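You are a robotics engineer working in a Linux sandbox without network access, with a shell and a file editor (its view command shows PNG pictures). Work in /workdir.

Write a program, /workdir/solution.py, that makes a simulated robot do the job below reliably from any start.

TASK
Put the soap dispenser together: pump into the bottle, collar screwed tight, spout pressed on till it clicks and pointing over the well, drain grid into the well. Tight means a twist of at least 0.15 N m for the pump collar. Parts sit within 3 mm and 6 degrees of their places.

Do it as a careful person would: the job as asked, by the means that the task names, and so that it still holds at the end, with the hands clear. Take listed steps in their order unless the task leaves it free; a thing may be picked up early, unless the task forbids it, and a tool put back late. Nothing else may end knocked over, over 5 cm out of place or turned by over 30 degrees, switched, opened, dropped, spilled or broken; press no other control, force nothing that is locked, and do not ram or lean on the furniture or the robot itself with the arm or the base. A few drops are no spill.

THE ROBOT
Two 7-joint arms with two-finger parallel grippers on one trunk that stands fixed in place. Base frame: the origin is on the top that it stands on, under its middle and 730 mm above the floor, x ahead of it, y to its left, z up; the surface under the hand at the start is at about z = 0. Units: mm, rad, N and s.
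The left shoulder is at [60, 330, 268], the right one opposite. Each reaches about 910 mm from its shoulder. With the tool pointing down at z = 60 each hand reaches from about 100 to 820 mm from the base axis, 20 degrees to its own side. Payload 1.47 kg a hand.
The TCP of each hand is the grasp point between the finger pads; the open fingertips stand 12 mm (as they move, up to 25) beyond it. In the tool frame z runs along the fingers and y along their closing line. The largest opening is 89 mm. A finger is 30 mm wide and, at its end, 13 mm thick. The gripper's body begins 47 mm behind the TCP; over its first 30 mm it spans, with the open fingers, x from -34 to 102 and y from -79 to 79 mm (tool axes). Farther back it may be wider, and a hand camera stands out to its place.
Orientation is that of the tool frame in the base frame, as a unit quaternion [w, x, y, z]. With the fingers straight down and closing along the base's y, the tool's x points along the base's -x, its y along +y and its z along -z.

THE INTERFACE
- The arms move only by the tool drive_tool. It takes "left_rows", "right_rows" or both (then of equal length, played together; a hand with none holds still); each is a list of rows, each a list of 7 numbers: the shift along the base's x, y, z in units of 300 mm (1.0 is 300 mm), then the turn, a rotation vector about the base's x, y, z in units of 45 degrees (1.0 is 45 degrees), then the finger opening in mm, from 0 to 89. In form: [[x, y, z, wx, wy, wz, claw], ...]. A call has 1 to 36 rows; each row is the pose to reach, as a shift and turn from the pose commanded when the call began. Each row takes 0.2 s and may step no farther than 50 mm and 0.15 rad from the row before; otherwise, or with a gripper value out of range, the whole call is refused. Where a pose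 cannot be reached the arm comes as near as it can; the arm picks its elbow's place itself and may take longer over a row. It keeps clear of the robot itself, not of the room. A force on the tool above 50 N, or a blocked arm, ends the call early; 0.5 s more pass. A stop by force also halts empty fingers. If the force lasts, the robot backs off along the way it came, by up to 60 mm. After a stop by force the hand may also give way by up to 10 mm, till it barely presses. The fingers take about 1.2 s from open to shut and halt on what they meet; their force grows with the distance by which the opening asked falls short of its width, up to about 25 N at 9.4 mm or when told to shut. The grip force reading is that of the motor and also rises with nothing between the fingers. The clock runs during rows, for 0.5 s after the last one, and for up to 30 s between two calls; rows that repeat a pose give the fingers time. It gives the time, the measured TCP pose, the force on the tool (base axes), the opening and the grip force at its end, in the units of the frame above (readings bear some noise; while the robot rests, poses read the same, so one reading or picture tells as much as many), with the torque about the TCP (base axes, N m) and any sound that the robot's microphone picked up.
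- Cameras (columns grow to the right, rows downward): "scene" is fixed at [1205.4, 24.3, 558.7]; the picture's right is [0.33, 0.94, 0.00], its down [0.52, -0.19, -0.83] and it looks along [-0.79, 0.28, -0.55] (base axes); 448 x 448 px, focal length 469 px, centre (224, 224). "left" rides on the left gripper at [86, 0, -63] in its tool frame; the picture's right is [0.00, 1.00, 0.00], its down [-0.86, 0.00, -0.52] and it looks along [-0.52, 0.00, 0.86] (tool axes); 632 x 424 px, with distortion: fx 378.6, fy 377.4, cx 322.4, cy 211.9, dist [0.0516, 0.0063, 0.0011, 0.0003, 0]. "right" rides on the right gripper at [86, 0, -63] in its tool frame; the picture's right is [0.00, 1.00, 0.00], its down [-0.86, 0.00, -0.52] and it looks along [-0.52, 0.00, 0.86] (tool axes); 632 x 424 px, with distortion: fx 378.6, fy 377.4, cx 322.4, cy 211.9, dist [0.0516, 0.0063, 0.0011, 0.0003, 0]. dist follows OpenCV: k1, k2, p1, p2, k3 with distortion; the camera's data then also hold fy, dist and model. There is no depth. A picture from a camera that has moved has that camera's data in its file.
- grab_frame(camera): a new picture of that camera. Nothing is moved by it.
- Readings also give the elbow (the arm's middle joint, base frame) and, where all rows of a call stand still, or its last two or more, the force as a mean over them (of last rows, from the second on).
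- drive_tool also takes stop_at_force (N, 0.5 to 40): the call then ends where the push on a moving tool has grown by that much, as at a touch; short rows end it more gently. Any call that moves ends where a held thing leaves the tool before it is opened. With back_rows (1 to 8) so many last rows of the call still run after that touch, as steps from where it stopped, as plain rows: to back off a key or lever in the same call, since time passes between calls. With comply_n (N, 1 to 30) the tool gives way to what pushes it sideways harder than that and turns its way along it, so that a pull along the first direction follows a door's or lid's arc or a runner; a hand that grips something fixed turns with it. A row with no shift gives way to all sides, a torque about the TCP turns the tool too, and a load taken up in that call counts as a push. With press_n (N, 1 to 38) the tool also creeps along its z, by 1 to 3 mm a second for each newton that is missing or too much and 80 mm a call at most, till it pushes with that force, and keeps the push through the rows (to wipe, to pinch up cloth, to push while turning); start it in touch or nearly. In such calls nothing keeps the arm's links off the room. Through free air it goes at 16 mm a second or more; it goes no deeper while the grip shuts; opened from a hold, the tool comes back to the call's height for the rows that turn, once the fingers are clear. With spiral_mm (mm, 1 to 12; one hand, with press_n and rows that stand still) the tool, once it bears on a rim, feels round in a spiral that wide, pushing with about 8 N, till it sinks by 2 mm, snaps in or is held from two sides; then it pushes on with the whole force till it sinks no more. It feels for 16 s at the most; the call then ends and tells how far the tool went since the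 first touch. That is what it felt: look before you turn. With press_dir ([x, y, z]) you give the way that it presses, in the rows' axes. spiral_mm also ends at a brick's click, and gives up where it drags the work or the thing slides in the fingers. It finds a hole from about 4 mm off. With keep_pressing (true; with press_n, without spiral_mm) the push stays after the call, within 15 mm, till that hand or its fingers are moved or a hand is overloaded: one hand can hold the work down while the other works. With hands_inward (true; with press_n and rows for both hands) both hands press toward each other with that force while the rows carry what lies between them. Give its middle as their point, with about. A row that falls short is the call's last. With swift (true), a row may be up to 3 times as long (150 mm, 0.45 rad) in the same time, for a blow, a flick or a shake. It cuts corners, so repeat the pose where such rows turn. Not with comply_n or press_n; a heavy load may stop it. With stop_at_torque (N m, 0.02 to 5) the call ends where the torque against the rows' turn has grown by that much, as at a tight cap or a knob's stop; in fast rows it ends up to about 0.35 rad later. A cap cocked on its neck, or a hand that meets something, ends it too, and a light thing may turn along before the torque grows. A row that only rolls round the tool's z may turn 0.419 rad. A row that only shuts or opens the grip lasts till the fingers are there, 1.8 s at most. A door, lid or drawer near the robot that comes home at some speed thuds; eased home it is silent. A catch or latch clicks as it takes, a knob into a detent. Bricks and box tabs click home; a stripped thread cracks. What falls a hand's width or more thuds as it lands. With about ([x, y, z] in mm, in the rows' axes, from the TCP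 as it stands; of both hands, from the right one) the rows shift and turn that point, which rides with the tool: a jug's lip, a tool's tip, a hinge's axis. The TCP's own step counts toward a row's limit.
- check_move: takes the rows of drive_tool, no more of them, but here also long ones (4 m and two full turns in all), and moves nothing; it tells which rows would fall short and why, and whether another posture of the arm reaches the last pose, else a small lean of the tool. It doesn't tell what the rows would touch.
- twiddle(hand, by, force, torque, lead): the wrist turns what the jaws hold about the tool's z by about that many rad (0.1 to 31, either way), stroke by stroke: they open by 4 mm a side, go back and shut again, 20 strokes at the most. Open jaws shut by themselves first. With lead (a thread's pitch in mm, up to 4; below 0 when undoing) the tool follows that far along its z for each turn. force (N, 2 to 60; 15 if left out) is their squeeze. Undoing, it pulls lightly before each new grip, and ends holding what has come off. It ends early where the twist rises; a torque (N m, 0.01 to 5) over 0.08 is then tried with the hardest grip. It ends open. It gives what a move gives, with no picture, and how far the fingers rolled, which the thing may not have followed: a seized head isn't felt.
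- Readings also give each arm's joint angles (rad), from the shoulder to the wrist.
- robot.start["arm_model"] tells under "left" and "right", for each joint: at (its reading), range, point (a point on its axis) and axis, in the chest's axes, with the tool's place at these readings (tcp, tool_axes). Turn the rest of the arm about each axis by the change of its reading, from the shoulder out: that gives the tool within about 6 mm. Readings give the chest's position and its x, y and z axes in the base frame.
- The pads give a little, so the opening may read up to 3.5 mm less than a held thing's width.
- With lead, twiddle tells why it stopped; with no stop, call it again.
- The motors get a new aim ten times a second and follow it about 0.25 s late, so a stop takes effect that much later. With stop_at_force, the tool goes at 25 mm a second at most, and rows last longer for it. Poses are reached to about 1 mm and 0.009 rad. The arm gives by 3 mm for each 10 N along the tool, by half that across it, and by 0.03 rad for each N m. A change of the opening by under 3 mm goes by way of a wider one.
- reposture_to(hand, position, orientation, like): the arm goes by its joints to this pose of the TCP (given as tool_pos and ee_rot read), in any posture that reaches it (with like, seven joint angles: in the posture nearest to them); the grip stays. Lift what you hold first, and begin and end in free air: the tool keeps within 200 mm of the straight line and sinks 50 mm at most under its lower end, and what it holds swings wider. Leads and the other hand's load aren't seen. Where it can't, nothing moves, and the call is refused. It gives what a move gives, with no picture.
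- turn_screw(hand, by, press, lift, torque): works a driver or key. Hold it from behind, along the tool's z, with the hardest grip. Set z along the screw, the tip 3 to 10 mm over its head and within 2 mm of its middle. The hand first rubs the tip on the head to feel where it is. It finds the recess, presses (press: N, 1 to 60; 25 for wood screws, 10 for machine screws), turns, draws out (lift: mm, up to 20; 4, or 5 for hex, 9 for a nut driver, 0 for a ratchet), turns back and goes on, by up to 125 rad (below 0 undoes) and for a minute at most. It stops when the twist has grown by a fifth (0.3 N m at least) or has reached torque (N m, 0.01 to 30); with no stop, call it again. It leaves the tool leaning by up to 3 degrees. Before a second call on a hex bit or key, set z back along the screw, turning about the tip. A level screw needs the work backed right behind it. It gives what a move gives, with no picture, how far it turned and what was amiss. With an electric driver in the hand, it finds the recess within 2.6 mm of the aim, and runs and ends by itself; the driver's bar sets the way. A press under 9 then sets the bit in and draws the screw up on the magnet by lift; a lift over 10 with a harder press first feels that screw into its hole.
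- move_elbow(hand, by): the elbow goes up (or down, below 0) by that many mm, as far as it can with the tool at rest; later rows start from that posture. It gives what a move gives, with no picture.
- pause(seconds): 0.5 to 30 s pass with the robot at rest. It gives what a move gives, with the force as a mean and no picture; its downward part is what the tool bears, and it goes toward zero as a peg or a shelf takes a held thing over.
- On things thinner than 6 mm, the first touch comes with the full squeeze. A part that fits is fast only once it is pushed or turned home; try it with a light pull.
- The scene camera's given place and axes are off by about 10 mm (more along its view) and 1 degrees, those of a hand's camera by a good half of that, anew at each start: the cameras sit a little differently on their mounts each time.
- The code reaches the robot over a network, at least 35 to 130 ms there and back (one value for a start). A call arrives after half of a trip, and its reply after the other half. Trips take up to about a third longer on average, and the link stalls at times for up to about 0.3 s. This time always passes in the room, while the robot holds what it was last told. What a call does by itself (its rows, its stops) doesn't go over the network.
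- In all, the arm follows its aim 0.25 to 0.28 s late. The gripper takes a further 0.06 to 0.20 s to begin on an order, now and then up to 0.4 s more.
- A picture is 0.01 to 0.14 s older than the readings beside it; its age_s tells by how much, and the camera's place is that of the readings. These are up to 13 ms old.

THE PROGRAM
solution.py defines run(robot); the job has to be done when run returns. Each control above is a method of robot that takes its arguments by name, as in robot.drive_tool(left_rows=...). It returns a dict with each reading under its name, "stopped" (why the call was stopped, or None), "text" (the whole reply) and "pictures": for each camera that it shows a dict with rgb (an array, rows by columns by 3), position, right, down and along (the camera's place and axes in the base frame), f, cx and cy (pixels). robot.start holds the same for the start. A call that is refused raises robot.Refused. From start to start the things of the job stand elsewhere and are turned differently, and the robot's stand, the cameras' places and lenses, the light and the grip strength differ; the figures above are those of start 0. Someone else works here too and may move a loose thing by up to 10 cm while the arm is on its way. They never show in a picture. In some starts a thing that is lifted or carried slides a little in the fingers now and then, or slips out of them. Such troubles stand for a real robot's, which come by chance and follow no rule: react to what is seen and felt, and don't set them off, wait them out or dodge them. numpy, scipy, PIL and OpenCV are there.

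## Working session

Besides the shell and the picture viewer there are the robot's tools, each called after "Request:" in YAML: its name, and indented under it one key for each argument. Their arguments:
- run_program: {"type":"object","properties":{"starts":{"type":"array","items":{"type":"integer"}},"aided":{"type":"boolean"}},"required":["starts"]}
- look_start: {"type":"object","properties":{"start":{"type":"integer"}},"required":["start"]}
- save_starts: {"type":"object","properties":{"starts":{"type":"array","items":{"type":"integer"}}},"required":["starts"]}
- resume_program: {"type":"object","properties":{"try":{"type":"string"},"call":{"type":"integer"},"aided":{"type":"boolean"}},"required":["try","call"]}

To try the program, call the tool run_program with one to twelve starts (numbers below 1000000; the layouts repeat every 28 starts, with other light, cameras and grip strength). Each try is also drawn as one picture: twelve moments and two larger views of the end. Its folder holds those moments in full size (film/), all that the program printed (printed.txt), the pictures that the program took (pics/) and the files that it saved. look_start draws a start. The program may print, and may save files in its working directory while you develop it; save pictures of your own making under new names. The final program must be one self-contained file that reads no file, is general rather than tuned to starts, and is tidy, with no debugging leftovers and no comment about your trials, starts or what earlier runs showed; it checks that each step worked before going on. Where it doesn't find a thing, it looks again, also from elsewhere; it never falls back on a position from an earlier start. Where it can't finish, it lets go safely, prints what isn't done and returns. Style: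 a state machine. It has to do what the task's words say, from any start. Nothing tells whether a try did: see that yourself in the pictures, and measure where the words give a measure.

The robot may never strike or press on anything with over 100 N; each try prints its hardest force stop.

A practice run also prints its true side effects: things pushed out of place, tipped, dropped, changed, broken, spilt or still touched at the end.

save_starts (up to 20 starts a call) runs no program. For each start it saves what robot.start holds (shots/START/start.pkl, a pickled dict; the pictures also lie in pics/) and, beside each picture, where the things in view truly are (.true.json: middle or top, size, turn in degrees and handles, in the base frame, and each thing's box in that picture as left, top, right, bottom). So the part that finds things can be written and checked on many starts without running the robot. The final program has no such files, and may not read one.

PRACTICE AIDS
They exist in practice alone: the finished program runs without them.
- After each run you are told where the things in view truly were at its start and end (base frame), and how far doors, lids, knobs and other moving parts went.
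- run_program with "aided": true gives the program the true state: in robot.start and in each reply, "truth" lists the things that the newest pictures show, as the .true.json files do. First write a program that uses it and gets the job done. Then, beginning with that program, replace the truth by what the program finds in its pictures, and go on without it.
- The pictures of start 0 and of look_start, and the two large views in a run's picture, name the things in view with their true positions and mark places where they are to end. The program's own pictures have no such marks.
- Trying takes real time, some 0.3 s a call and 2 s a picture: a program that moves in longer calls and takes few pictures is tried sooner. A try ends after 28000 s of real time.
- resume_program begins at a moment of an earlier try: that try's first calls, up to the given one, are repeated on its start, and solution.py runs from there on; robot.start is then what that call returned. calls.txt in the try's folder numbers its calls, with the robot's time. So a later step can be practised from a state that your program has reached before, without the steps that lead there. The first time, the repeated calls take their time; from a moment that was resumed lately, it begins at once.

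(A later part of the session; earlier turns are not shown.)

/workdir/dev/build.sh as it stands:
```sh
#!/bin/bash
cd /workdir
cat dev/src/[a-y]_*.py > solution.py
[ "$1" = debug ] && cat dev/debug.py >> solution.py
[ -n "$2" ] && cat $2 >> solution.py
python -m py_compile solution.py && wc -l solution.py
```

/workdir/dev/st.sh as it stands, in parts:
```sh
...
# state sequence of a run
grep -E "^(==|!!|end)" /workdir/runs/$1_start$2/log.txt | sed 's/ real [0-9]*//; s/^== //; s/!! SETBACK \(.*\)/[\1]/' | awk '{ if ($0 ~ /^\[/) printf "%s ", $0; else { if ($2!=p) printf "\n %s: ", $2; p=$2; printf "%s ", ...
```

```bash
cd /workdir; ls runs/028_start40 | head -20; for s in 40 41 42 43 44 45 46 47 48 49 50 51; do echo "-- $s"; grep -h "twidd" runs/028_start$s/log.txt | sed 's/J \[[^]]*\]//' | cut -c1-330; grep -h -o "heard:[^']*" runs/028_start$s/log.txt | tr '\n' ';'; echo; done
```

```text
calls.txt
film
film.png
log.txt
pics
printed.txt
solution.py
v01_pump_calibrate.pkl
v02_pump_calibrate.pkl
v03_pump_calibrate.pkl
v04_pump_calibrate.pkl
v05_pump_calibrate.pkl
v06_pump_calibrate.pkl
v07_pump_survey.pkl
v08_pump_survey.pkl
v09_pump_pick.pkl
v10_pump_pick.pkl
v11_pump_align.pkl
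v12_pump_align.pkl
v13_pump_inspect.pkl
-- 40
  #69 twidd t228 [584.3 258.4 124.3] h-104.2 l-0.5 F [0.14, 0.07, -0.06] Tz 0.01 gap 53.4 0.1   ['fingers rolled: 11.1', 'strokes: 5']
  #71 twidd t270 [584.3 258.7 120.6] h-50.2 l-0.9 F [-0.08, 0.11, -0.08] Tz -0.02 gap 53.4 0.1  the twist at the wrist rose to the torque asked for ['fingers rolled: 7.767', 'strokes: 5']
  #73 twidd t286 [584.7 259.1 120.2] h-28.4 l-1.0 F [-0.03, 0.14, 0.07] Tz 0.05 gap 53.9 0.1  the twist at the wrist rose to the torque asked for ['fingers rolled: 0.175', 'strokes: 2']
heard: snap;
-- 41
  #68 twidd t214 [607.3 206.7 125.4] h-120.7 l0.6 F [-0.55, -0.16, 0.29] Tz 0.0 gap 53.7 0.0   ['fingers rolled: 11.31', 'strokes: 5']
  #70 twidd t256 [606.4 206.9 121.2] h-40.3 l0.7 F [0.06, 0.1, 0.04] Tz 0.0 gap 53.3 0.1  the twist at the wrist rose to the torque asked for ['fingers rolled: 7.208', 'strokes: 5']
  #72 twidd t270 [605.9 207.3 121.2] h-19.7 l0.6 F [-0.01, 0.23, -0.06] Tz 0.0 gap 53.3 0.0  the twist at the wrist rose to the torque asked for ['fingers rolled: 0.017', 'strokes: 2']
heard: snap;
-- 42
  #170 twidd t607 [609.8 224.3 124.5] h-119.3 l-0.2 F [-0.05, 0.0, 0.28] Tz 0.03 gap 53.1 0.0   ['fingers rolled: 11.31', 'strokes: 5']
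  #172 twidd t650 [608.2 224.8 121.2] h-35.2 l-0.5 F [0.06, 0.13, -0.09] Tz -0.01 gap 53.5 0.1  the twist at the wrist rose to the torque asked for ['fingers rolled: 7.313', 'strokes: 5']
  #174 twidd t664 [607.2 225.  120.4] h-19.0 l-0.8 F [-0.21, 0.08, -0.03] Tz 0.01 gap 51.6 0.0  the twist at the wrist rose to the torque asked for ['fingers rolled: 0.017', 'strokes: 2']
heard: thud;heard: snap;
-- 43
  #67 twidd t213 [618.5 223.3 124.7] h-119.6 l0.4 F [-0.13, 0.26, 0.13] Tz -0.03 gap 53.1 0.1   ['fingers rolled: 11.31', 'strokes: 5']
  #69 twidd t255 [619.  223.5 121.6] h-50.5 l0.4 F [-0.05, 0.05, 0.19] Tz -0.02 gap 54.0 0.0  the twist at the wrist rose to the torque asked for ['fingers rolled: 7.784', 'strokes: 5']
  #71 twidd t270 [618.6 223.8 121.5] h-26.6 l0.1 F [0.1, 0.11, 0.06] Tz 0.0 gap 53.3 0.1  the twist at the wrist rose to the torque asked for ['fingers rolled: 0.175', 'strokes: 2']
heard: snap;
-- 44
  #80 twidd t272 [585.1 216.7 125.3] h-120.1 l0.4 F [0.0, -0.03, -0.13] Tz -0.01 gap 52.1 0.1   ['fingers rolled: 11.31', 'strokes: 6']
  #82 twidd t314 [584.8 216.4 122.6] h-51.6 l1.1 F [-0.07, 0.12, -0.12] Tz 0.01 gap 54.0 0.1  the twist at the wrist rose to the torque asked for ['fingers rolled: 7.662', 'strokes: 5']
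  #84 twidd t329 [584.5 216.6 122.3] h-28.0 l1.1 F [-0.04, 0.09, 0.09] Tz 0.02 gap 53.0 0.2  the twist at the wrist rose to the torque asked for ['fingers rolled: 0.175', 'strokes: 2']
heard: snap;
-- 45
  #72 twidd t240 [589.2 294.6 125. ] h-111.8 l0.2 F [0.19, 0.1, 0.05] Tz -0.02 gap 53.7 0.1   ['fingers rolled: 11.31', 'strokes: 5']
  #74 twidd t283 [589.  294.8 120.6] h-34.0 l0.6 F [0.21, -0.11, 0.15] Tz 0.0 gap 54.0 0.1  the twist at the wrist rose to the torque asked for ['fingers rolled: 7.313', 'strokes: 5']
  #76 twidd t297 [588.6 294.7 120.3] h-21.2 l0.7 F [-0.09, 0.03, -0.19] Tz 0.02 gap 54.0 0.1  the twist at the wrist rose to the torque asked for ['fingers rolled: 0.192', 'strokes: 2']
heard: snap;
-- 46
  #84 twidd t266 [585.1 293.3 125.3] h-113.0 l0.4 F [-0.1, -0.08, -0.05] Tz 0.01 gap 53.1 0.2   ['fingers rolled: 11.31', 'strokes: 5']
  #86 twidd t309 [584.9 292.9 121.2] h-33.8 l0.3 F [0.01, 0.12, 0.15] Tz -0.01 gap 53.1 0.0  the twist at the wrist rose to the torque asked for ['fingers rolled: 7.208', 'strokes: 5']
  #88 twidd t323 [585.4 293.3 121.7] h-13.1 l0.2 F [-0.19, 0.3, -0.01] Tz 0.0 gap 53.1 0.0  the twist at the wrist rose to the torque asked for ['fingers rolled: 0.017', 'strokes: 2']
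heard: snap;
-- 47
  #69 twidd t217 [598.2 223.3 126.1] h-119.9 l0.5 F [-0.04, 0.05, -0.04] Tz 0.0 gap 53.4 0.1   ['fingers rolled: 11.31', 'strokes: 5']
  #71 twidd t259 [598.  223.4 122.7] h-41.3 l0.5 F [0.14, -0.01, 0.07] Tz 0.02 gap 53.3 0.0  the twist at the wrist rose to the torque asked for ['fingers rolled: 7.662', 'strokes: 5']
  #73 twidd t274 [598.2 224.3 122.4] h-21.6 l0.2 F [0.02, 0.16, 0.2] Tz -0.02 gap 52.1 0.0  the twist at the wrist rose to the torque asked for ['fingers rolled: 0.017', 'strokes: 2']
heard: snap;
-- 48
  #69 twidd t217 [614.5 297.2 124.9] h-111.8 l-0.9 F [-0.27, -0.04, -0.11] Tz 0.0 gap 52.1 0.2   ['fingers rolled: 11.31', 'strokes: 5']
  #71 twidd t260 [615.3 297.7 121.2] h-36.6 l-1.1 F [-0.05, -0.04, -0.08] Tz -0.01 gap 53.9 0.1  the twist at the wrist rose to the torque asked for ['fingers rolled: 7.662', 'strokes: 5']
  #73 twidd t274 [615.2 297.6 120.9] h-14.5 l-1.2 F [-0.13, 0.11, -0.02] Tz 0.02 gap 52.0 0.1  the twist at the wrist rose to the torque asked for ['fingers rolled: 0.017', 'strokes: 2']
heard: snap;
-- 49
  #74 twidd t224 [600.7 285.2 124.3] h-108.3 l0.3 F [-0.18, -0.14, -0.06] Tz -0.01 gap 54.0 0.1   ['fingers rolled: 11.222', 'strokes: 5']
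  #76 twidd t266 [600.4 285.4 120.7] h-33.5 l0.8 F [-0.11, 0.27, -0.09] Tz -0.01 gap 52.3 0.0  the twist at the wrist rose to the torque asked for ['fingers rolled: 7.662', 'strokes: 5']
  #78 twidd t274 [600.2 285.4 120.7] h-35.0 l0.9 F [0.05, 0.03, 0.02] Tz -0.01 gap 53.2 0.0   ['fingers rolled: 0.506', 'strokes: 1']
  #89 twidd t308 [600.1 285.5 120.9] h-4.7 l-0.2 F [0.1, -0.07, -0.06] Tz -0.02 gap 52.3 0.1  the twist at the wrist rose to the torque asked for ['fingers rolled: 0.0', 'strokes: 2']
  #91 twidd t322 [600.1 285.5 120.7] h-7.1 l-0.2 F [-0.23, 0.29, 0.16] Tz 0.01 gap 52.3 0.0  the twist at the wrist rose to the torque asked for ['fingers rolled: 0.0', 'strokes: 2']
heard: snap;
-- 50
  #72 twidd t246 [602.1 261.1 124.7] h-98.3 l0.7 F [0.22, -0.05, 0.02] Tz -0.02 gap 53.9 0.0   ['fingers rolled: 11.013', 'strokes: 5']
  #74 twidd t288 [601.8 260.9 121.2] h-54.3 l0.5 F [0.09, -0.14, 0.03] Tz 0.03 gap 53.1 0.0  the twist at the wrist rose to the torque asked for ['fingers rolled: 7.662', 'strokes: 5']
  #76 twidd t304 [601.6 261.1 121.9] h-26.7 l0.2 F [-0.19, 0.22, -0.3] Tz 0.03 gap 53.9 0.1  the twist at the wrist rose to the torque asked for ['fingers rolled: 0.209', 'strokes: 2']
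heard: snap;
-- 51
  #70 twidd t244 [599.2 272.  123.7] h-98.8 l0.9 F [0.07, -0.08, -0.03] Tz -0.02 gap 53.0 0.1   ['fingers rolled: 11.03', 'strokes: 5']
  #72 twidd t286 [598.6 272.2 120.2] h-43.3 l0.4 F [-0.01, -0.1, 0.19] Tz 0.01 gap 53.0 0.0  the twist at the wrist rose to the torque asked for ['fingers rolled: 7.662', 'strokes: 5']
  #74 twidd t300 [598.6 271.9 120.4] h-14.6 l0.4 F [-0.04, 0.03, 0.14] Tz -0.02 gap 53.0 0.0  the twist at the wrist rose to the torque asked for ['fingers rolled: 0.017', 'strokes: 2']
heard: snap;
```

```bash
cd /workdir; cat runs/028_start42/printed.txt; echo ----; tail -5 runs/028_start42/calls.txt | cut -c1-200; ls runs/028_start42/film; ls runs/028_start42 | grep -v pkl; df -h /workdir | tail -1; du -sh runs; dev/build.sh; grep -c "practice only" solution.py
```

```text
Setback: the arm was stopped: the held thing left the tool
The collar has slipped out of the fingers.
Setback: the collar was laid down to be taken anew
Setback: the collar was laid down to be taken anew
----
235 840.0 s drive_tool
236 840.1 s grab_frame
237 844.8 s drive_tool
238 844.9 s grab_frame
239 849.8 s drive_tool
00_0s.png
01_30s.png
02_60s.png
03_95s.png
04_122s.png
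05_158s.png
06_206s.png
07_283s.png
08_382s.png
09_510s.png
10_687s.png
11_850s.png
calls.txt
film
film.png
log.txt
pics
printed.txt
solution.py
/dev/vda        252G  6.0G   76G   8% /
4.5G	runs
1653 solution.py
0
```

View /workdir/runs/028_start42/film.png

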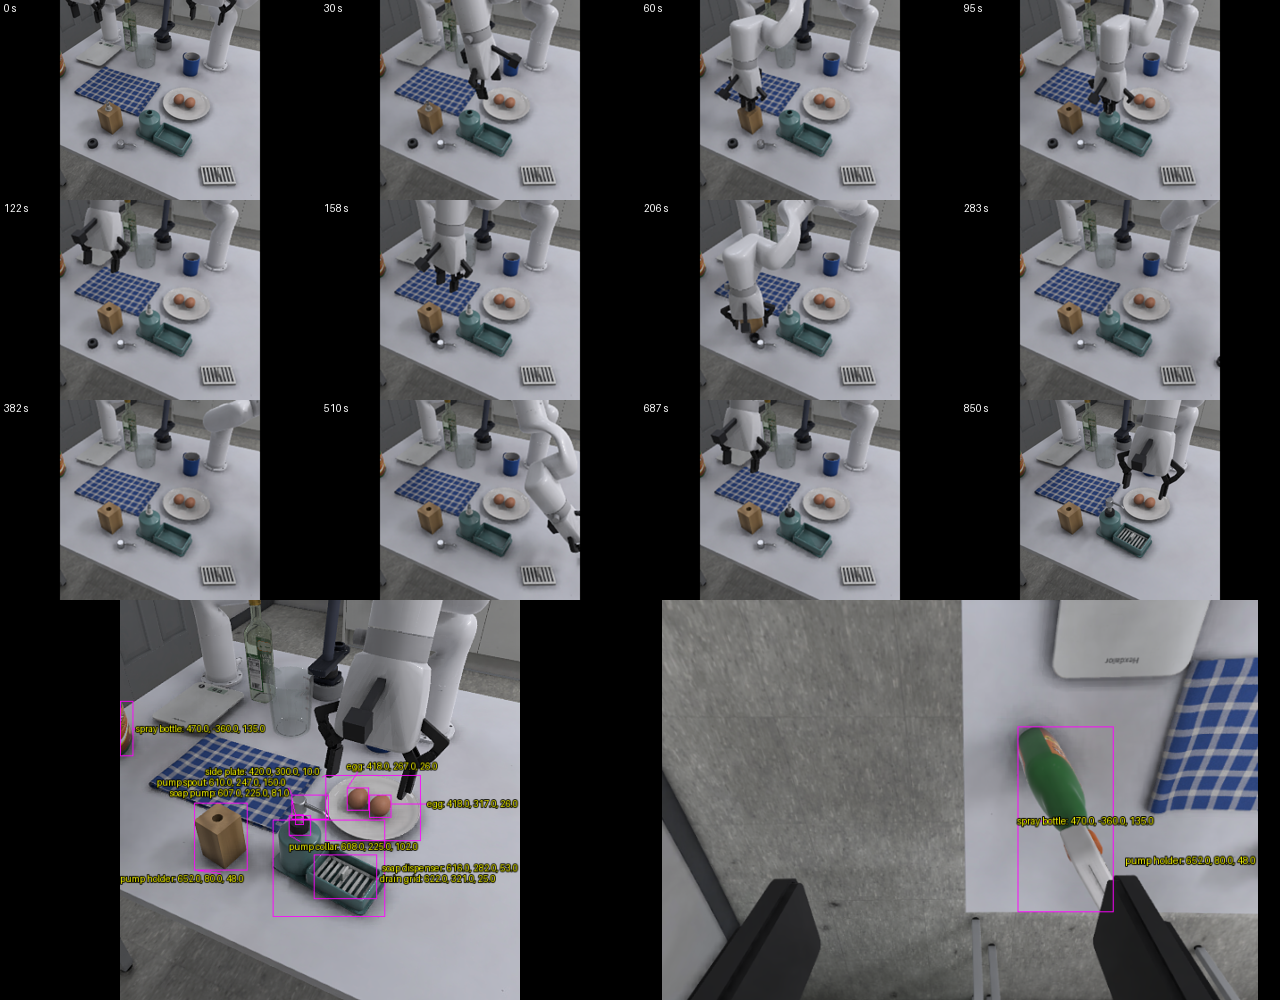

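Request:
run_program:
  starts: [52,53,54,55,56,57,58,59,60,61,62,63]
  aided: false

```text
start 52: the program ran to its end; ended at 474 s after 150 calls; force stops 0; side effects: none; picture: runs/029_start52/film.png
truly, at the start (base frame, mm): soap dispenser middle [616.0, 324.0, 53.0], turned 93.0 degrees; soap pump middle [626.0, 73.0, 73.0], turned 73.0 degrees; drain grid middle [721.0, 493.0, 17.0], turned 94.0 degrees; pump collar middle [723.0, -19.0, 9.0], turned 115.0 degrees; pump spout middle [711.0, 140.0, 12.0], turned 69.0 degrees; egg middle [418.0, 317.0, 26.0], turned 77.0 degrees; egg middle [418.0, 267.0, 26.0], turned 77.0 degrees; side plate middle [420.0, 300.0, 10.0], turned 90.0 degrees; tea towel middle [452.0, -20.0, 3.0]; pump holder middle [626.0, 73.0, 48.0], turned 73.0 degrees; mug middle [170.0, 220.0, 48.0], turned -130.0 degrees; measuring jug middle [200.0, -20.0, 73.0], turned -120.0 degrees; spray bottle middle [470.0, -360.0, 135.0], turned -150.0 degrees
truly, at the end (base frame, mm): soap dispenser middle [616.0, 324.0, 53.0], turned 92.0 degrees; soap pump middle [618.0, 266.0, 81.0], turned 77.0 degrees; drain grid middle [615.0, 362.0, 25.0], turned -88.0 degrees; pump collar middle [618.0, 266.0, 102.0], turned 120.0 degrees; pump spout middle [618.0, 289.0, 150.0], turned 91.0 degrees; egg middle [418.0, 317.0, 26.0], turned 77.0 degrees; spray bottle middle [470.0, -360.0, 135.0], turned -150.0 degrees; egg middle [418.0, 267.0, 26.0], turned 77.0 degrees; pump holder middle [626.0, 73.0, 48.0], turned 73.0 degrees; side plate middle [420.0, 300.0, 10.0], turned 90.0 degrees
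Setback: the collar is not where it was

start 53: the program ran to its end; ended at 452 s after 134 calls; force stops 0; side effects: none; picture: runs/029_start53/film.png
truly, at the start (base frame, mm): soap dispenser middle [591.0, 348.0, 53.0], turned 83.0 degrees; soap pump middle [648.0, 184.0, 73.0], turned 78.0 degrees; drain grid middle [721.0, 447.0, 17.0], turned 114.0 degrees; pump collar middle [685.0, 32.0, 9.0], turned 83.0 degrees; pump spout middle [703.0, 281.0, 12.0], turned 70.0 degrees; egg middle [418.0, 317.0, 26.0], turned 77.0 degrees; egg middle [418.0, 267.0, 26.0], turned 77.0 degrees; side plate middle [420.0, 300.0, 10.0], turned 90.0 degrees; tea towel middle [452.0, -20.0, 3.0]; pump holder middle [648.0, 184.0, 48.0], turned 78.0 degrees; mug middle [170.0, 220.0, 48.0], turned -130.0 degrees; measuring jug middle [200.0, -20.0, 73.0], turned -120.0 degrees
truly, at the end (base frame, mm): soap dispenser middle [592.0, 347.0, 53.0], turned 81.0 degrees; soap pump middle [583.0, 290.0, 81.0], turned 81.0 degrees; drain grid middle [597.0, 385.0, 25.0], turned 81.0 degrees; pump collar middle [583.0, 290.0, 102.0], turned 93.0 degrees; pump spout middle [586.0, 312.0, 150.0], turned 81.0 degrees; pump holder middle [648.0, 184.0, 48.0], turned 78.0 degrees; egg middle [418.0, 317.0, 26.0], turned 77.0 degrees; spray bottle middle [470.0, -360.0, 135.0], turned -150.0 degrees; egg middle [418.0, 267.0, 26.0], turned 77.0 degrees; side plate middle [420.0, 300.0, 10.0], turned 90.0 degrees

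start 54: the program ran to its end; ended at 498 s after 148 calls; force stops 0; side effects: none; picture: runs/029_start54/film.png
truly, at the start (base frame, mm): soap dispenser middle [610.0, 344.0, 53.0], turned 95.0 degrees; soap pump middle [612.0, 151.0, 73.0], turned 82.0 degrees; drain grid middle [741.0, 450.0, 17.0], turned 90.0 degrees; pump collar middle [748.0, 78.0, 9.0], turned 122.0 degrees; pump spout middle [695.0, 214.0, 12.0], turned 94.0 degrees; egg middle [418.0, 317.0, 26.0], turned 77.0 degrees; tea towel middle [452.0, -20.0, 3.0]; side plate middle [420.0, 300.0, 10.0], turned 90.0 degrees; egg middle [418.0, 267.0, 26.0], turned 77.0 degrees; pump holder middle [612.0, 151.0, 48.0], turned 82.0 degrees; measuring jug middle [200.0, -20.0, 73.0], turned -120.0 degrees; spray bottle middle [470.0, -360.0, 135.0], turned -150.0 degrees; mug middle [170.0, 220.0, 48.0], turned -130.0 degrees
truly, at the end (base frame, mm): soap dispenser middle [609.0, 344.0, 53.0], turned 94.0 degrees; soap pump middle [613.0, 285.0, 81.0], turned 85.0 degrees; drain grid middle [607.0, 382.0, 25.0], turned -86.0 degrees; pump collar middle [613.0, 286.0, 102.0], turned 142.0 degrees; pump spout middle [611.0, 308.0, 150.0], turned 94.0 degrees; pump holder middle [612.0, 151.0, 48.0], turned 82.0 degrees; egg middle [418.0, 317.0, 26.0], turned 77.0 degrees; spray bottle middle [470.0, -360.0, 135.0], turned -150.0 degrees; egg middle [418.0, 267.0, 26.0], turned 77.0 degrees; side plate middle [420.0, 300.0, 10.0], turned 90.0 degrees
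Setback: the collar is not where it was

start 55: the program ran to its end; ended at 546 s after 152 calls; force stops 0; side effects: none; picture: runs/029_start55/film.png
truly, at the start (base frame, mm): soap dispenser middle [597.0, 260.0, 53.0], turned 87.0 degrees; soap pump middle [674.0, 89.0, 73.0], turned 110.0 degrees; drain grid middle [735.0, 358.0, 17.0], turned 111.0 degrees; pump collar middle [636.0, -19.0, 9.0], turned 83.0 degrees; pump spout middle [696.0, 241.0, 12.0], turned 102.0 degrees; egg middle [418.0, 317.0, 26.0], turned 77.0 degrees; tea towel middle [452.0, -20.0, 3.0]; egg middle [418.0, 267.0, 26.0], turned 77.0 degrees; side plate middle [420.0, 300.0, 10.0], turned 90.0 degrees; measuring jug middle [200.0, -20.0, 73.0], turned -120.0 degrees; pump holder middle [674.0, 89.0, 48.0], turned 110.0 degrees; spray bottle middle [470.0, -360.0, 135.0], turned -150.0 degrees
truly, at the end (base frame, mm): soap dispenser middle [597.0, 259.0, 53.0], turned 87.0 degrees; soap pump middle [595.0, 201.0, 81.0], turned 116.0 degrees; drain grid middle [599.0, 298.0, 25.0], turned 87.0 degrees; pump collar middle [594.0, 201.0, 102.0], turned 122.0 degrees; pump spout middle [596.0, 224.0, 150.0], turned 87.0 degrees; pump holder middle [674.0, 89.0, 48.0], turned 110.0 degrees; egg middle [418.0, 317.0, 26.0], turned 77.0 degrees; egg middle [418.0, 267.0, 26.0], turned 77.0 degrees; spray bottle middle [470.0, -360.0, 135.0], turned -150.0 degrees; side plate middle [420.0, 300.0, 10.0], turned 90.0 degrees
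Setback: the grid is not where it was

start 56: the program ran to its end; ended at 445 s after 138 calls; force stops 0; side effects: none; picture: runs/029_start56/film.png
truly, at the start (base frame, mm): soap dispenser middle [609.0, 323.0, 53.0], turned 79.0 degrees; soap pump middle [632.0, 140.0, 73.0], turned 99.0 degrees; drain grid middle [739.0, 443.0, 17.0], turned 87.0 degrees; pump collar middle [737.0, 69.0, 9.0], turned 110.0 degrees; pump spout middle [726.0, 262.0, 12.0], turned 71.0 degrees; egg middle [418.0, 317.0, 26.0], turned 77.0 degrees; tea towel middle [452.0, -20.0, 3.0]; egg middle [418.0, 267.0, 26.0], turned 77.0 degrees; side plate middle [420.0, 300.0, 10.0], turned 90.0 degrees; pump holder middle [632.0, 140.0, 48.0], turned 99.0 degrees; measuring jug middle [200.0, -20.0, 73.0], turned -120.0 degrees; spray bottle trigger middle [502.0, -341.0, 225.0], turned to -0.0 degrees (shut 0.0, open 20.0); mug middle [170.0, 220.0, 48.0], turned -130.0 degrees; spray bottle middle [470.0, -360.0, 135.0], turned -150.0 degrees; kitchen scale middle [240.0, -280.0, 9.0], turned -90.0 degrees
truly, at the end (base frame, mm): soap dispenser middle [613.0, 322.0, 53.0], turned 74.0 degrees; soap pump middle [597.0, 266.0, 81.0], turned 103.0 degrees; drain grid middle [624.0, 359.0, 25.0], turned -106.0 degrees; pump collar middle [597.0, 266.0, 102.0], turned 118.0 degrees; pump spout middle [603.0, 288.0, 150.0], turned 74.0 degrees; spray bottle trigger middle [502.0, -341.0, 225.0], turned to -0.0 degrees (shut 0.0, open 20.0); pump holder middle [632.0, 140.0, 48.0], turned 99.0 degrees; egg middle [418.0, 317.0, 26.0], turned 77.0 degrees; spray bottle middle [470.0, -360.0, 135.0], turned -150.0 degrees; egg middle [418.0, 267.0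, 26.0], turned 77.0 degrees; side plate middle [420.0, 300.0, 10.0], turned 90.0 degrees
truly, parts that move: spray bottle trigger turns from 0 (shut) to 20 (open) degrees: -0 at the start, -0 to -0 on the way, -0 at the end

start 57: the program ran to its end; ended at 496 s after 152 calls; force stops 0; side effects: none; picture: runs/029_start57/film.png
truly, at the start (base frame, mm): soap dispenser middle [613.0, 336.0, 53.0], turned 98.0 degrees; soap pump middle [653.0, 99.0, 73.0], turned 83.0 degrees; drain grid middle [732.0, 372.0, 17.0], turned 88.0 degrees; pump collar middle [608.0, -42.0, 9.0], turned 76.0 degrees; pump spout middle [724.0, 179.0, 12.0], turned 86.0 degrees; tea towel middle [452.0, -20.0, 3.0]; pump holder middle [653.0, 99.0, 48.0], turned 83.0 degrees; measuring jug middle [200.0, -20.0, 73.0], turned -120.0 degrees; egg middle [418.0, 267.0, 26.0], turned 77.0 degrees; spray bottle middle [470.0, -360.0, 135.0], turned -150.0 degrees; egg middle [418.0, 317.0, 26.0], turned 77.0 degrees; side plate middle [420.0, 300.0, 10.0], turned 90.0 degrees
truly, at the end (base frame, mm): soap dispenser middle [619.0, 338.0, 53.0], turned 91.0 degrees; soap pump middle [620.0, 280.0, 81.0], turned 91.0 degrees; drain grid middle [616.0, 377.0, 25.0], turned 92.0 degrees; pump collar middle [620.0, 280.0, 102.0], turned 97.0 degrees; pump spout middle [619.0, 303.0, 150.0], turned 92.0 degrees; pump holder middle [653.0, 99.0, 48.0], turned 83.0 degrees; egg middle [418.0, 317.0, 26.0], turned 77.0 degrees; spray bottle middle [470.0, -360.0, 135.0], turned -150.0 degrees; egg middle [418.0, 267.0, 26.0], turned 77.0 degrees; side plate middle [420.0, 300.0, 10.0], turned 90.0 degrees
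Setback: the collar is not where it was

start 58: the program ran to its end; ended at 476 s after 141 calls; force stops 0; side effects: none; picture: runs/029_start58/film.png
truly, at the start (base frame, mm): soap dispenser middle [607.0, 307.0, 53.0], turned 86.0 degrees; soap pump middle [731.0, 82.0, 73.0], turned 81.0 degrees; drain grid middle [664.0, 497.0, 17.0], turned 78.0 degrees; pump collar middle [695.0, -16.0, 9.0], turned 102.0 degrees; pump spout middle [654.0, 144.0, 12.0], turned 78.0 degrees; egg middle [418.0, 317.0, 26.0], turned 77.0 degrees; egg middle [418.0, 267.0, 26.0], turned 77.0 degrees; side plate middle [420.0, 300.0, 10.0], turned 90.0 degrees; tea towel middle [452.0, -20.0, 3.0]; mug middle [170.0, 220.0, 48.0], turned -130.0 degrees; pump holder middle [731.0, 82.0, 48.0], turned 81.0 degrees; measuring jug middle [200.0, -20.0, 73.0], turned -120.0 degrees
truly, at the end (base frame, mm): soap dispenser middle [609.0, 307.0, 53.0], turned 83.0 degrees; soap pump middle [602.0, 249.0, 81.0], turned 95.0 degrees; drain grid middle [614.0, 344.0, 25.0], turned 83.0 degrees; pump collar middle [602.0, 249.0, 102.0], turned 57.0 degrees; pump spout middle [604.0, 272.0, 150.0], turned 83.0 degrees; egg middle [418.0, 317.0, 26.0], turned 77.0 degrees; spray bottle middle [470.0, -360.0, 135.0], turned -150.0 degrees; egg middle [418.0, 267.0, 26.0], turned 77.0 degrees; pump holder middle [731.0, 82.0, 48.0], turned 81.0 degrees; side plate middle [420.0, 300.0, 10.0], turned 90.0 degrees

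start 59: the program ran to its end; ended at 468 s after 144 calls; force stops 0; side effects: none; picture: runs/029_start59/film.png
truly, at the start (base frame, mm): soap dispenser middle [623.0, 348.0, 53.0], turned 88.0 degrees; soap pump middle [606.0, 73.0, 73.0], turned 87.0 degrees; drain grid middle [734.0, 332.0, 17.0], turned 82.0 degrees; pump collar middle [759.0, 77.0, 9.0], turned 103.0 degrees; pump spout middle [645.0, 182.0, 12.0], turned 72.0 degrees; pump holder middle [606.0, 73.0, 48.0], turned 87.0 degrees; egg middle [418.0, 317.0, 26.0], turned 77.0 degrees; egg middle [418.0, 267.0, 26.0], turned 77.0 degrees; tea towel middle [452.0, -20.0, 3.0]; side plate middle [420.0, 300.0, 10.0], turned 90.0 degrees; mug middle [170.0, 220.0, 48.0], turned -130.0 degrees; measuring jug middle [200.0, -20.0, 73.0], turned -120.0 degrees
truly, at the end (base frame, mm): soap dispenser middle [623.0, 348.0, 53.0], turned 86.0 degrees; soap pump middle [619.0, 291.0, 81.0], turned 101.0 degrees; drain grid middle [626.0, 387.0, 25.0], turned 86.0 degrees; pump collar middle [619.0, 290.0, 102.0], turned 121.0 degrees; pump spout middle [620.0, 313.0, 150.0], turned 87.0 degrees; egg middle [418.0, 317.0, 26.0], turned 77.0 degrees; spray bottle middle [470.0, -360.0, 135.0], turned -150.0 degrees; egg middle [418.0, 267.0, 26.0], turned 77.0 degrees; pump holder middle [606.0, 73.0, 48.0], turned 87.0 degrees; side plate middle [420.0, 300.0, 10.0], turned 90.0 degrees

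start 60: the program ran to its end; ended at 737 s after 227 calls; force stops 0; side effects: none; picture: runs/029_start60/film.png
truly, at the start (base frame, mm): soap dispenser middle [605.0, 329.0, 53.0], turned 76.0 degrees; soap pump middle [636.0, 108.0, 73.0], turned 77.0 degrees; drain grid middle [750.0, 424.0, 17.0], turned 95.0 degrees; pump collar middle [649.0, 13.0, 9.0], turned 62.0 degrees; pump spout middle [735.0, 200.0, 12.0], turned 101.0 degrees; pump holder middle [636.0, 108.0, 48.0], turned 77.0 degrees; tea towel middle [452.0, -20.0, 3.0]; egg middle [418.0, 317.0, 26.0], turned 77.0 degrees; egg middle [418.0, 267.0, 26.0], turned 77.0 degrees; side plate middle [420.0, 300.0, 10.0], turned 90.0 degrees; mug middle [170.0, 220.0, 48.0], turned -130.0 degrees; measuring jug middle [200.0, -20.0, 73.0], turned -120.0 degrees
truly, at the end (base frame, mm): soap dispenser middle [605.0, 329.0, 53.0], turned 76.0 degrees; soap pump middle [591.0, 273.0, 82.0], turned 90.0 degrees; drain grid middle [750.0, 424.0, 17.0], turned 95.0 degrees; pump collar middle [649.0, 13.0, 9.0], turned 62.0 degrees; pump spout middle [735.0, 200.0, 12.0], turned 101.0 degrees; pump holder middle [636.0, 108.0, 48.0], turned 77.0 degrees; egg middle [418.0, 317.0, 26.0], turned 77.0 degrees; egg middle [418.0, 267.0, 26.0], turned 77.0 degrees; side plate middle [420.0, 300.0, 10.0], turned 90.0 degrees; tea towel middle [452.0, -20.0, 3.0]
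Setback: the views of the dispenser don't agree
Setback: the arm was stopped: out of reach
Setback: the arm was stopped: out of reach
Setback: the arm was stopped: out of reach
Setback: the arm was stopped: out of reach
Setback: the arm was stopped: out of reach
Setback: the arm was stopped: out of reach
Setback: the arm was stopped: out of reach
Setback: the arm was stopped: out of reach
Setback: the arm was stopped: out of reach
Setback: the arm was stopped: out of reach
Setback: the arm was stopped: out of reach
Setback: the arm was stopped: out of reach
Setback: the arm was stopped: out of reach
Setback: the arm was stopped: out of reach
Setback: the arm was stopped: out of reach
Setback: the arm was stopped: out of reach
Setback: the arm was stopped: out of reach
Not done: collar, spout, grid

start 61: the program ran to its end; ended at 425 s after 128 calls; force stops 0; side effects: none; picture: runs/029_start61/film.png
truly, at the start (base frame, mm): soap dispenser middle [627.0, 269.0, 53.0], turned 90.0 degrees; soap pump middle [697.0, 91.0, 73.0], turned 112.0 degrees; drain grid middle [656.0, 496.0, 17.0], turned 80.0 degrees; pump collar middle [618.0, -23.0, 9.0], turned 126.0 degrees; pump spout middle [711.0, 189.0, 12.0], turned 104.0 degrees; tea towel middle [452.0, -20.0, 3.0]; pump holder middle [697.0, 91.0, 48.0], turned 112.0 degrees; egg middle [418.0, 317.0, 26.0], turned 77.0 degrees; egg middle [418.0, 267.0, 26.0], turned 77.0 degrees; side plate middle [420.0, 300.0, 10.0], turned 90.0 degrees; measuring jug middle [200.0, -20.0, 73.0], turned -120.0 degrees; mug middle [170.0, 220.0, 48.0], turned -130.0 degrees
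truly, at the end (base frame, mm): soap dispenser middle [628.0, 269.0, 53.0], turned 90.0 degrees; soap pump middle [628.0, 210.0, 81.0], turned 119.0 degrees; drain grid middle [629.0, 306.0, 25.0], turned 90.0 degrees; pump collar middle [627.0, 211.0, 102.0], turned 133.0 degrees; pump spout middle [628.0, 233.0, 150.0], turned 90.0 degrees; pump holder middle [697.0, 91.0, 48.0], turned 112.0 degrees; egg middle [418.0, 317.0, 26.0], turned 77.0 degrees; spray bottle middle [470.0, -360.0, 135.0], turned -150.0 degrees; egg middle [418.0, 267.0, 26.0], turned 77.0 degrees; side plate middle [420.0, 300.0, 10.0], turned 90.0 degrees

start 62: the program ran to its end; ended at 527 s after 166 calls; force stops 0; side effects: none; picture: runs/029_start62/film.png
truly, at the start (base frame, mm): soap dispenser middle [626.0, 284.0, 53.0], turned 90.0 degrees; soap pump middle [657.0, 88.0, 73.0], turned 99.0 degrees; drain grid middle [743.0, 345.0, 17.0], turned 95.0 degrees; pump collar middle [729.0, 80.0, 9.0], turned 76.0 degrees; pump spout middle [743.0, 188.0, 12.0], turned 97.0 degrees; egg middle [418.0, 267.0, 26.0], turned 77.0 degrees; egg middle [418.0, 317.0, 26.0], turned 77.0 degrees; side plate middle [420.0, 300.0, 10.0], turned 90.0 degrees; spray bottle trigger middle [502.0, -341.0, 225.0], turned to -0.0 degrees (shut 0.0, open 20.0); tea towel middle [452.0, -20.0, 3.0]; mug middle [170.0, 220.0, 48.0], turned -130.0 degrees; pump holder middle [657.0, 88.0, 48.0], turned 99.0 degrees; measuring jug middle [200.0, -20.0, 73.0], turned -120.0 degrees; spray bottle middle [470.0, -360.0, 135.0], turned -150.0 degrees
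truly, at the end (base frame, mm): soap dispenser middle [626.0, 284.0, 53.0], turned 90.0 degrees; soap pump middle [626.0, 225.0, 81.0], turned 105.0 degrees; drain grid middle [626.0, 322.0, 25.0], turned 90.0 degrees; pump collar middle [626.0, 226.0, 102.0], turned 78.0 degrees; pump spout middle [626.0, 248.0, 150.0], turned 90.0 degrees; spray bottle trigger middle [502.0, -341.0, 225.0], turned to -0.0 degrees (shut 0.0, open 20.0); pump holder middle [658.0, 89.0, 48.0], turned 99.0 degrees; egg middle [418.0, 317.0, 26.0], turned 77.0 degrees; spray bottle middle [470.0, -360.0, 135.0], turned -150.0 degrees; egg middle [418.0, 267.0, 26.0], turned 77.0 degrees; side plate middle [420.0, 300.0, 10.0], turned 90.0 degrees
truly, parts that move: spray bottle trigger turns from 0 (shut) to 20 (open) degrees: -0 at the start, -0 to -0 on the way, -0 at the end
Setback: room had to be made for taking the collar

start 63: the program ran to its end; ended at 2037 s after 438 calls; force stops 0; side effects: none; picture: runs/029_start63/film.png
truly, at the start (base frame, mm): soap dispenser middle [591.0, 283.0, 53.0], turned 94.0 degrees; soap pump middle [652.0, 91.0, 73.0], turned 109.0 degrees; drain grid middle [655.0, 480.0, 17.0], turned 133.0 degrees; pump collar middle [752.0, 81.0, 9.0], turned 127.0 degrees; pump spout middle [751.0, 169.0, 12.0], turned 86.0 degrees; measuring jug middle [200.0, -20.0, 73.0], turned -120.0 degrees; tea towel middle [452.0, -20.0, 3.0]; egg middle [418.0, 317.0, 26.0], turned 77.0 degrees; egg middle [418.0, 267.0, 26.0], turned 77.0 degrees; side plate middle [420.0, 300.0, 10.0], turned 90.0 degrees; mug middle [170.0, 220.0, 48.0], turned -130.0 degrees; pump holder middle [652.0, 91.0, 48.0], turned 109.0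 degrees; spray bottle middle [470.0, -360.0, 135.0], turned -150.0 degrees; kitchen scale middle [240.0, -280.0, 9.0], turned -90.0 degrees
truly, at the end (base frame, mm): soap dispenser middle [593.0, 283.0, 53.0], turned 91.0 degrees; soap pump middle [594.0, 224.0, 81.0], turned 115.0 degrees; drain grid middle [592.0, 321.0, 25.0], turned -89.0 degrees; pump collar middle [594.0, 225.0, 102.0], turned 122.0 degrees; pump spout middle [594.0, 247.0, 150.0], turned 91.0 degrees; pump holder middle [653.0, 91.0, 48.0], turned 110.0 degrees; egg middle [418.0, 317.0, 26.0], turned 77.0 degrees; spray bottle middle [470.0, -360.0, 135.0], turned -150.0 degrees; egg middle [418.0, 267.0, 26.0], turned 77.0 degrees; side plate middle [420.0, 300.0, 10.0], turned 90.0 degrees
Setback: the arm was stopped: the held thing left the tool
The spout has slipped out of the fingers.
Setback: the spout was laid down to be taken anew
Setback: the arm was stopped: the force on the tool changed by as much as was asked
Setback: the arm was stopped: the force on the tool changed by as much as was asked
Setback: room had to be made for taking the spout
Setback: the spout was laid down to be taken anew
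```

View /workdir/runs/029_start60/film.png

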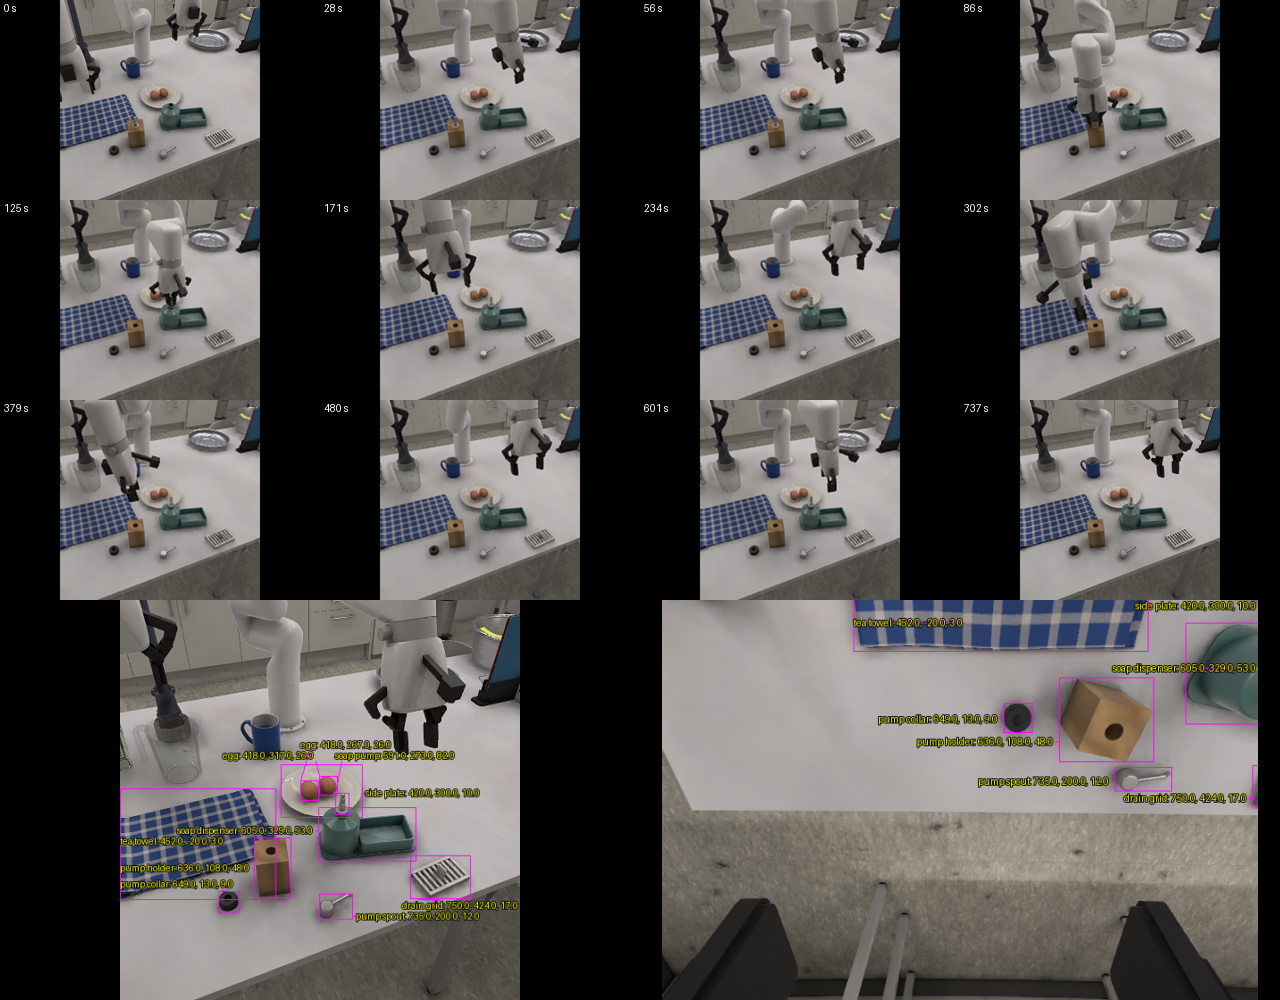

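```bash
cd /workdir; ls runs/029_start60 runs/029_start60/pics | head -80; awk '{printf "%s %s %s | ", $1,$2,substr($4,1,5)} END {print ""}' runs/029_start60/calls.txt | cut -c1-2500; cat dev/lg.sh dev/st.sh; cat dev/off.py
```

```text
runs/029_start60:
calls.txt
film
film.png
pics
printed.txt
solution.py

runs/029_start60/pics:
000_left.json
000_left.png
000_right.json
000_right.png
000_scene.json
000_scene.png
005_left.json
005_left.png
008_left.json
008_left.png
010_left.json
010_left.png
013_left.json
013_left.png
015_left.json
015_left.png
018_left.json
018_left.png
022_left.json
022_left.png
025_left.json
025_left.png
027_left.json
027_left.png
030_left.json
030_left.png
032_left.json
032_left.png
035_left.json
035_left.png
038_left.json
038_left.png
041_left.json
041_left.png
044_left.json
044_left.png
046_left.json
046_left.png
054_left.json
054_left.png
057_left.json
057_left.png
067_left.json
067_left.png
069_left.json
069_left.png
072_left.json
072_left.png
074_left.json
074_left.png
079_left.json
079_left.png
082_left.json
082_left.png
084_left.json
084_left.png
087_left.json
087_left.png
092_left.json
092_left.png
096_left.json
096_left.png
098_left.json
098_left.png
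101_left.json
101_left.png
106_left.json
106_left.png
109_left.json
109_left.png
112_left.json
1 2.0 drive | 2 6.2 repos | 3 7.7 drive | 4 7.8 grab_ | 5 13.6 drive | 6 13.8 grab_ | 7 15.9 drive | 8 16.1 grab_ | 9 20.5 drive | 10 20.7 grab_ | 11 25.2 drive | 12 25.3 grab_ | 13 27.7 drive | 14 27.8 grab_ | 15 29.9 drive | 16 35.2 drive | 17 35.3 grab_ | 18 41.4 drive | 19 41.5 grab_ | 20 43.7 drive | 21 43.8 grab_ | 22 48.4 drive | 23 48.6 grab_ | 24 53.2 drive | 25 53.4 grab_ | 26 56.0 drive | 27 56.1 grab_ | 28 62.6 drive | 29 62.8 grab_ | 30 69.7 drive | 31 69.8 grab_ | 32 78.3 drive | 33 78.5 grab_ | 34 82.5 drive | 35 82.6 grab_ | 36 85.7 drive | 37 86.9 drive | 38 88.6 drive | 39 93.1 drive | 40 95.6 drive | 41 95.8 grab_ | 42 109.9 drive | 43 110.1 grab_ | 44 115.4 drive | 45 116.7 drive | 46 125.0 drive | 47 126.5 drive | 48 129.9 drive | 49 132.8 drive | 50 132.9 grab_ | 51 137.7 drive | 52 137.8 grab_ | 53 143.6 drive | 54 143.8 grab_ | 55 150.8 drive | 56 151.0 grab_ | 57 158.2 drive | 58 159.5 drive | 59 163.8 drive | 60 163.9 grab_ | 61 170.7 drive | 62 170.8 grab_ | 63 176.8 drive | 64 177.0 grab_ | 65 181.7 drive | 66 181.8 grab_ | 67 190.7 drive | 68 193.2 drive | 69 198.0 drive | 70 198.1 grab_ | 71 205.4 repos | 72 208.5 drive | 73 208.6 grab_ | 74 214.6 drive | 75 214.8 grab_ | 76 219.4 drive | 77 219.6 grab_ | 78 228.4 drive | 79 229.2 drive | 80 234.3 drive | 81 234.5 grab_ | 82 240.8 repos | 83 243.9 drive | 84 244.0 grab_ | 85 249.8 drive | 86 249.9 grab_ | 87 254.7 drive | 88 254.8 grab_ | 89 264.4 drive | 90 265.3 drive | 91 271.0 drive | 92 271.1 grab_ | 93 278.0 repos | 94 281.1 drive | 95 281.2 grab_ | 96 287.5 drive | 97 287.6 grab_ | 98 292.4 drive | 99 292.5 grab_ | 100 301.7 drive | 101 302.6 drive | 102 306.3 drive | 103 312.1 drive | 104 312.2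 grab_ | 105 318.3 repos | 106 321.4 drive | 107 321.5 grab_ | 108 328.3 drive | 109 328.5 grab_ | 110 333.2 drive | 111 333.3 grab_ | 112 338.9 drive | 113 342.7 drive | 114 347.2 drive | 115 347.4 grab_ | 116 354.1 repos | 117 357.2 drive | 118 357.3 grab_ | 119 364.8 drive | 120 365.0 grab_ | 121 369.7 drive | 122 369.8 grab_ | 123 375.3 drive | 124 379.2 drive | 125 384.3 drive | 126 384.4 grab_ | 127 391.0 drive | 128 391.1 grab_ | 129 397.5 drive | 130 397.7 grab_ | 131 402.4 drive | 132 402.5 grab_ | 133 407.6 drive | 134 408.4 drive | 135 412.7 drive | 136 412.9 grab_ | 137 419.6 drive | 138 419.7 grab_ | 139 426.6 drive | 140 426.8 grab_ | 141 431.5 drive | 142 431.6 grab_ | 143 440.7 drive | 144 441.6 drive | 145 446.7 drive | 146 446.8 grab_ | 147 453.7 drive | 148 453
#!/bin/bash
# lg.sh RUN START from-pattern [to-pattern] [keepJ]
f=/workdir/runs/$1_start$2/log.txt
sed -n "/$3/,/${4:-^end real}/p" $f | sed "s/stopped in row \([0-9]*\) (left hand): the force on the tool c.*/FSTOP\1/; s/ real [0-9]*//; s/, /,/g; s/  */ /g" | { [ -z "$5" ] && sed "s/J \[[^]]*\]//" || cat; } | cut -c1-${W:-175}
#!/bin/bash
# state sequence of a run
grep -E "^(==|!!|end)" /workdir/runs/$1_start$2/log.txt | sed 's/ real [0-9]*//; s/^== //; s/!! SETBACK \(.*\)/[\1]/' | awk '{ if ($0 ~ /^\[/) printf "%s ", $0; else { if ($2!=p) printf "\n %s: ", $2; p=$2; printf "%s ", $1 } }'; echo
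import sys,glob,pickle,time,json,os
os.environ.setdefault('OMP_NUM_THREADS','1')
src=''.join(open(f).read() for f in sorted(glob.glob('/workdir/dev/src/[a-y]_*.py')))
exec(compile(src,'sol','exec'))
np.set_printoptions(precision=2,suppress=True,linewidth=200)
def qmat(q): return Rotation.from_quat([q[1],q[2],q[3],q[0]]).as_matrix()
M4=Pose().nudged(np.r_[-3.6,-3.2,3.0,np.degrees([-7.9e-3,-7.3e-3,-3.5e-3])])
def load(f,mount=M4):
    p=pickle.load(open(f,'rb'))
    if 'pictures' in p: rep=p; p=p['pictures']['left']
    else: rep=p['rep']
    v=View(p,Pose(rep['left_tool_pos'],qmat(rep['left_ee_rot'])),rep['left_finger_gap'],mount); v.raw=p['rgb']; v.truth=p.get('truth'); v.name=f; return v
def V(r,*ns): return [load(f'runs/{r}_start4/{n}.pkl') for n in ns]
def P(x,y,yaw,z=0): return Pose((x,y,z),turn('z',yaw))
def overlay(v,items,size=(632,424),crop=True,fingers=False):
    es=[Edges(v,s,p,o,3) for s,p,o in items]
    q=np.vstack([e.pixels for e in es]) if es else np.zeros((0,2))
    if crop and len(q): lo=q.min(0)-12; hi=q.max(0)+12; Z=min(size[0]/(hi-lo)[0],size[1]/(hi-lo)[1])
    else: lo=np.zeros(2); Z=size[0]/632
    A=np.array([[Z,0,-lo[0]*Z],[0,Z,-lo[1]*Z]])
    im=cv2.warpAffine(v.raw,A,size,flags=cv2.INTER_CUBIC)
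    for e in es:
        hit=((np.abs(e.offsets)<e.tolerance)&(e.strengths>FAINTEST)).any(1)
        for p,h in zip(e.pixels,hit): cv2.circle(im,tuple(np.round((p-lo)*Z).astype(int).tolist()),1,(0,255,0) if h else (255,0,0),-1)
    if fingers:
        m=cv2.warpAffine(v.fingers*255,A,size)>127
        cs,_=cv2.findContours(m.astype(np.uint8),cv2.RETR_LIST,cv2.CHAIN_APPROX_NONE); cv2.drawContours(im,cs,-1,(255,255,0),1)
    cv2.putText(im,'/'.join(v.name.split('/')[-2:])+' '+' '.join('%.2f'%e.support() for e in es),(3,12),0,.42,(255,255,0),1)
    return im
def sheet(ims,out,cols=3):
    ims=list(ims)
    while len(ims)%cols: ims.append(ims[0]*0)
    cv2.imwrite(out,np.vstack([np.hstack(ims[k:k+cols]) for k in range(0,len(ims),cols)])[:,:,::-1])
def cal13(s):
    a=pickle.load(open('dev/cal13.pkl','rb'))[s]; return Pose(a[0],a[1]),Pose(a[2],a[3])
NAMES={'soap dispenser':DISPENSER,'pump holder':HOLDER,'pump collar':COLLAR,'pump spout':SPOUT,'drain grid':GRID}
def tpose(t):
    q=P(*t['centre'][:2],t['yaw'],t['foot_top_z'][0])
    return q@Pose((-22.5,0,0)) if t['name']=='pump spout' else q
def layout(s):
    T={}
    for c in ('scene','left','right'):
        for t in json.load(open(f'shots/{s}/pics/000_{c}.true.json'))['things']: T[t['name']]=t
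    return T
def lean_of(R): return np.degrees(np.arcsin(R[2,0]))

ALL=dict(NAMES); ALL['soap pump']=PUMP; NM={v:k for k,v in ALL.items()}
def loadj(f):
    d=pickle.load(open(f,'rb')); j=d['job']; up=lambda a: a and Pose(*a)
    v=load(f,up(j['mount'])); v.grip=up(j['grip']); v.loose={ALL[k]:up(a) for k,a in j['loose'].items()}; v.fitted={ALL[k]:up(a) for k,a in j['fitted'].items()}
    v.part=next((p for p in PARTS if p.name==j['part']),None); v.T={t['name']:t for t in v.truth or []}
    v.things=list(v.loose.items())+[(s,v.loose[DISPENSER]@p) for s,p in v.fitted.items()]
    if v.grip: v.things.append((v.part.shape,v.tool@v.grip))
    return v
def rest(v,s): return [t for t in v.things if t[0] is not s]
def g1(pat): return sorted(glob.glob(pat))[0]
```

```bash
cd /workdir; cp solution.py dev/old/plain_029.py; dev/build.sh debug
```

```text
1723 solution.py
```

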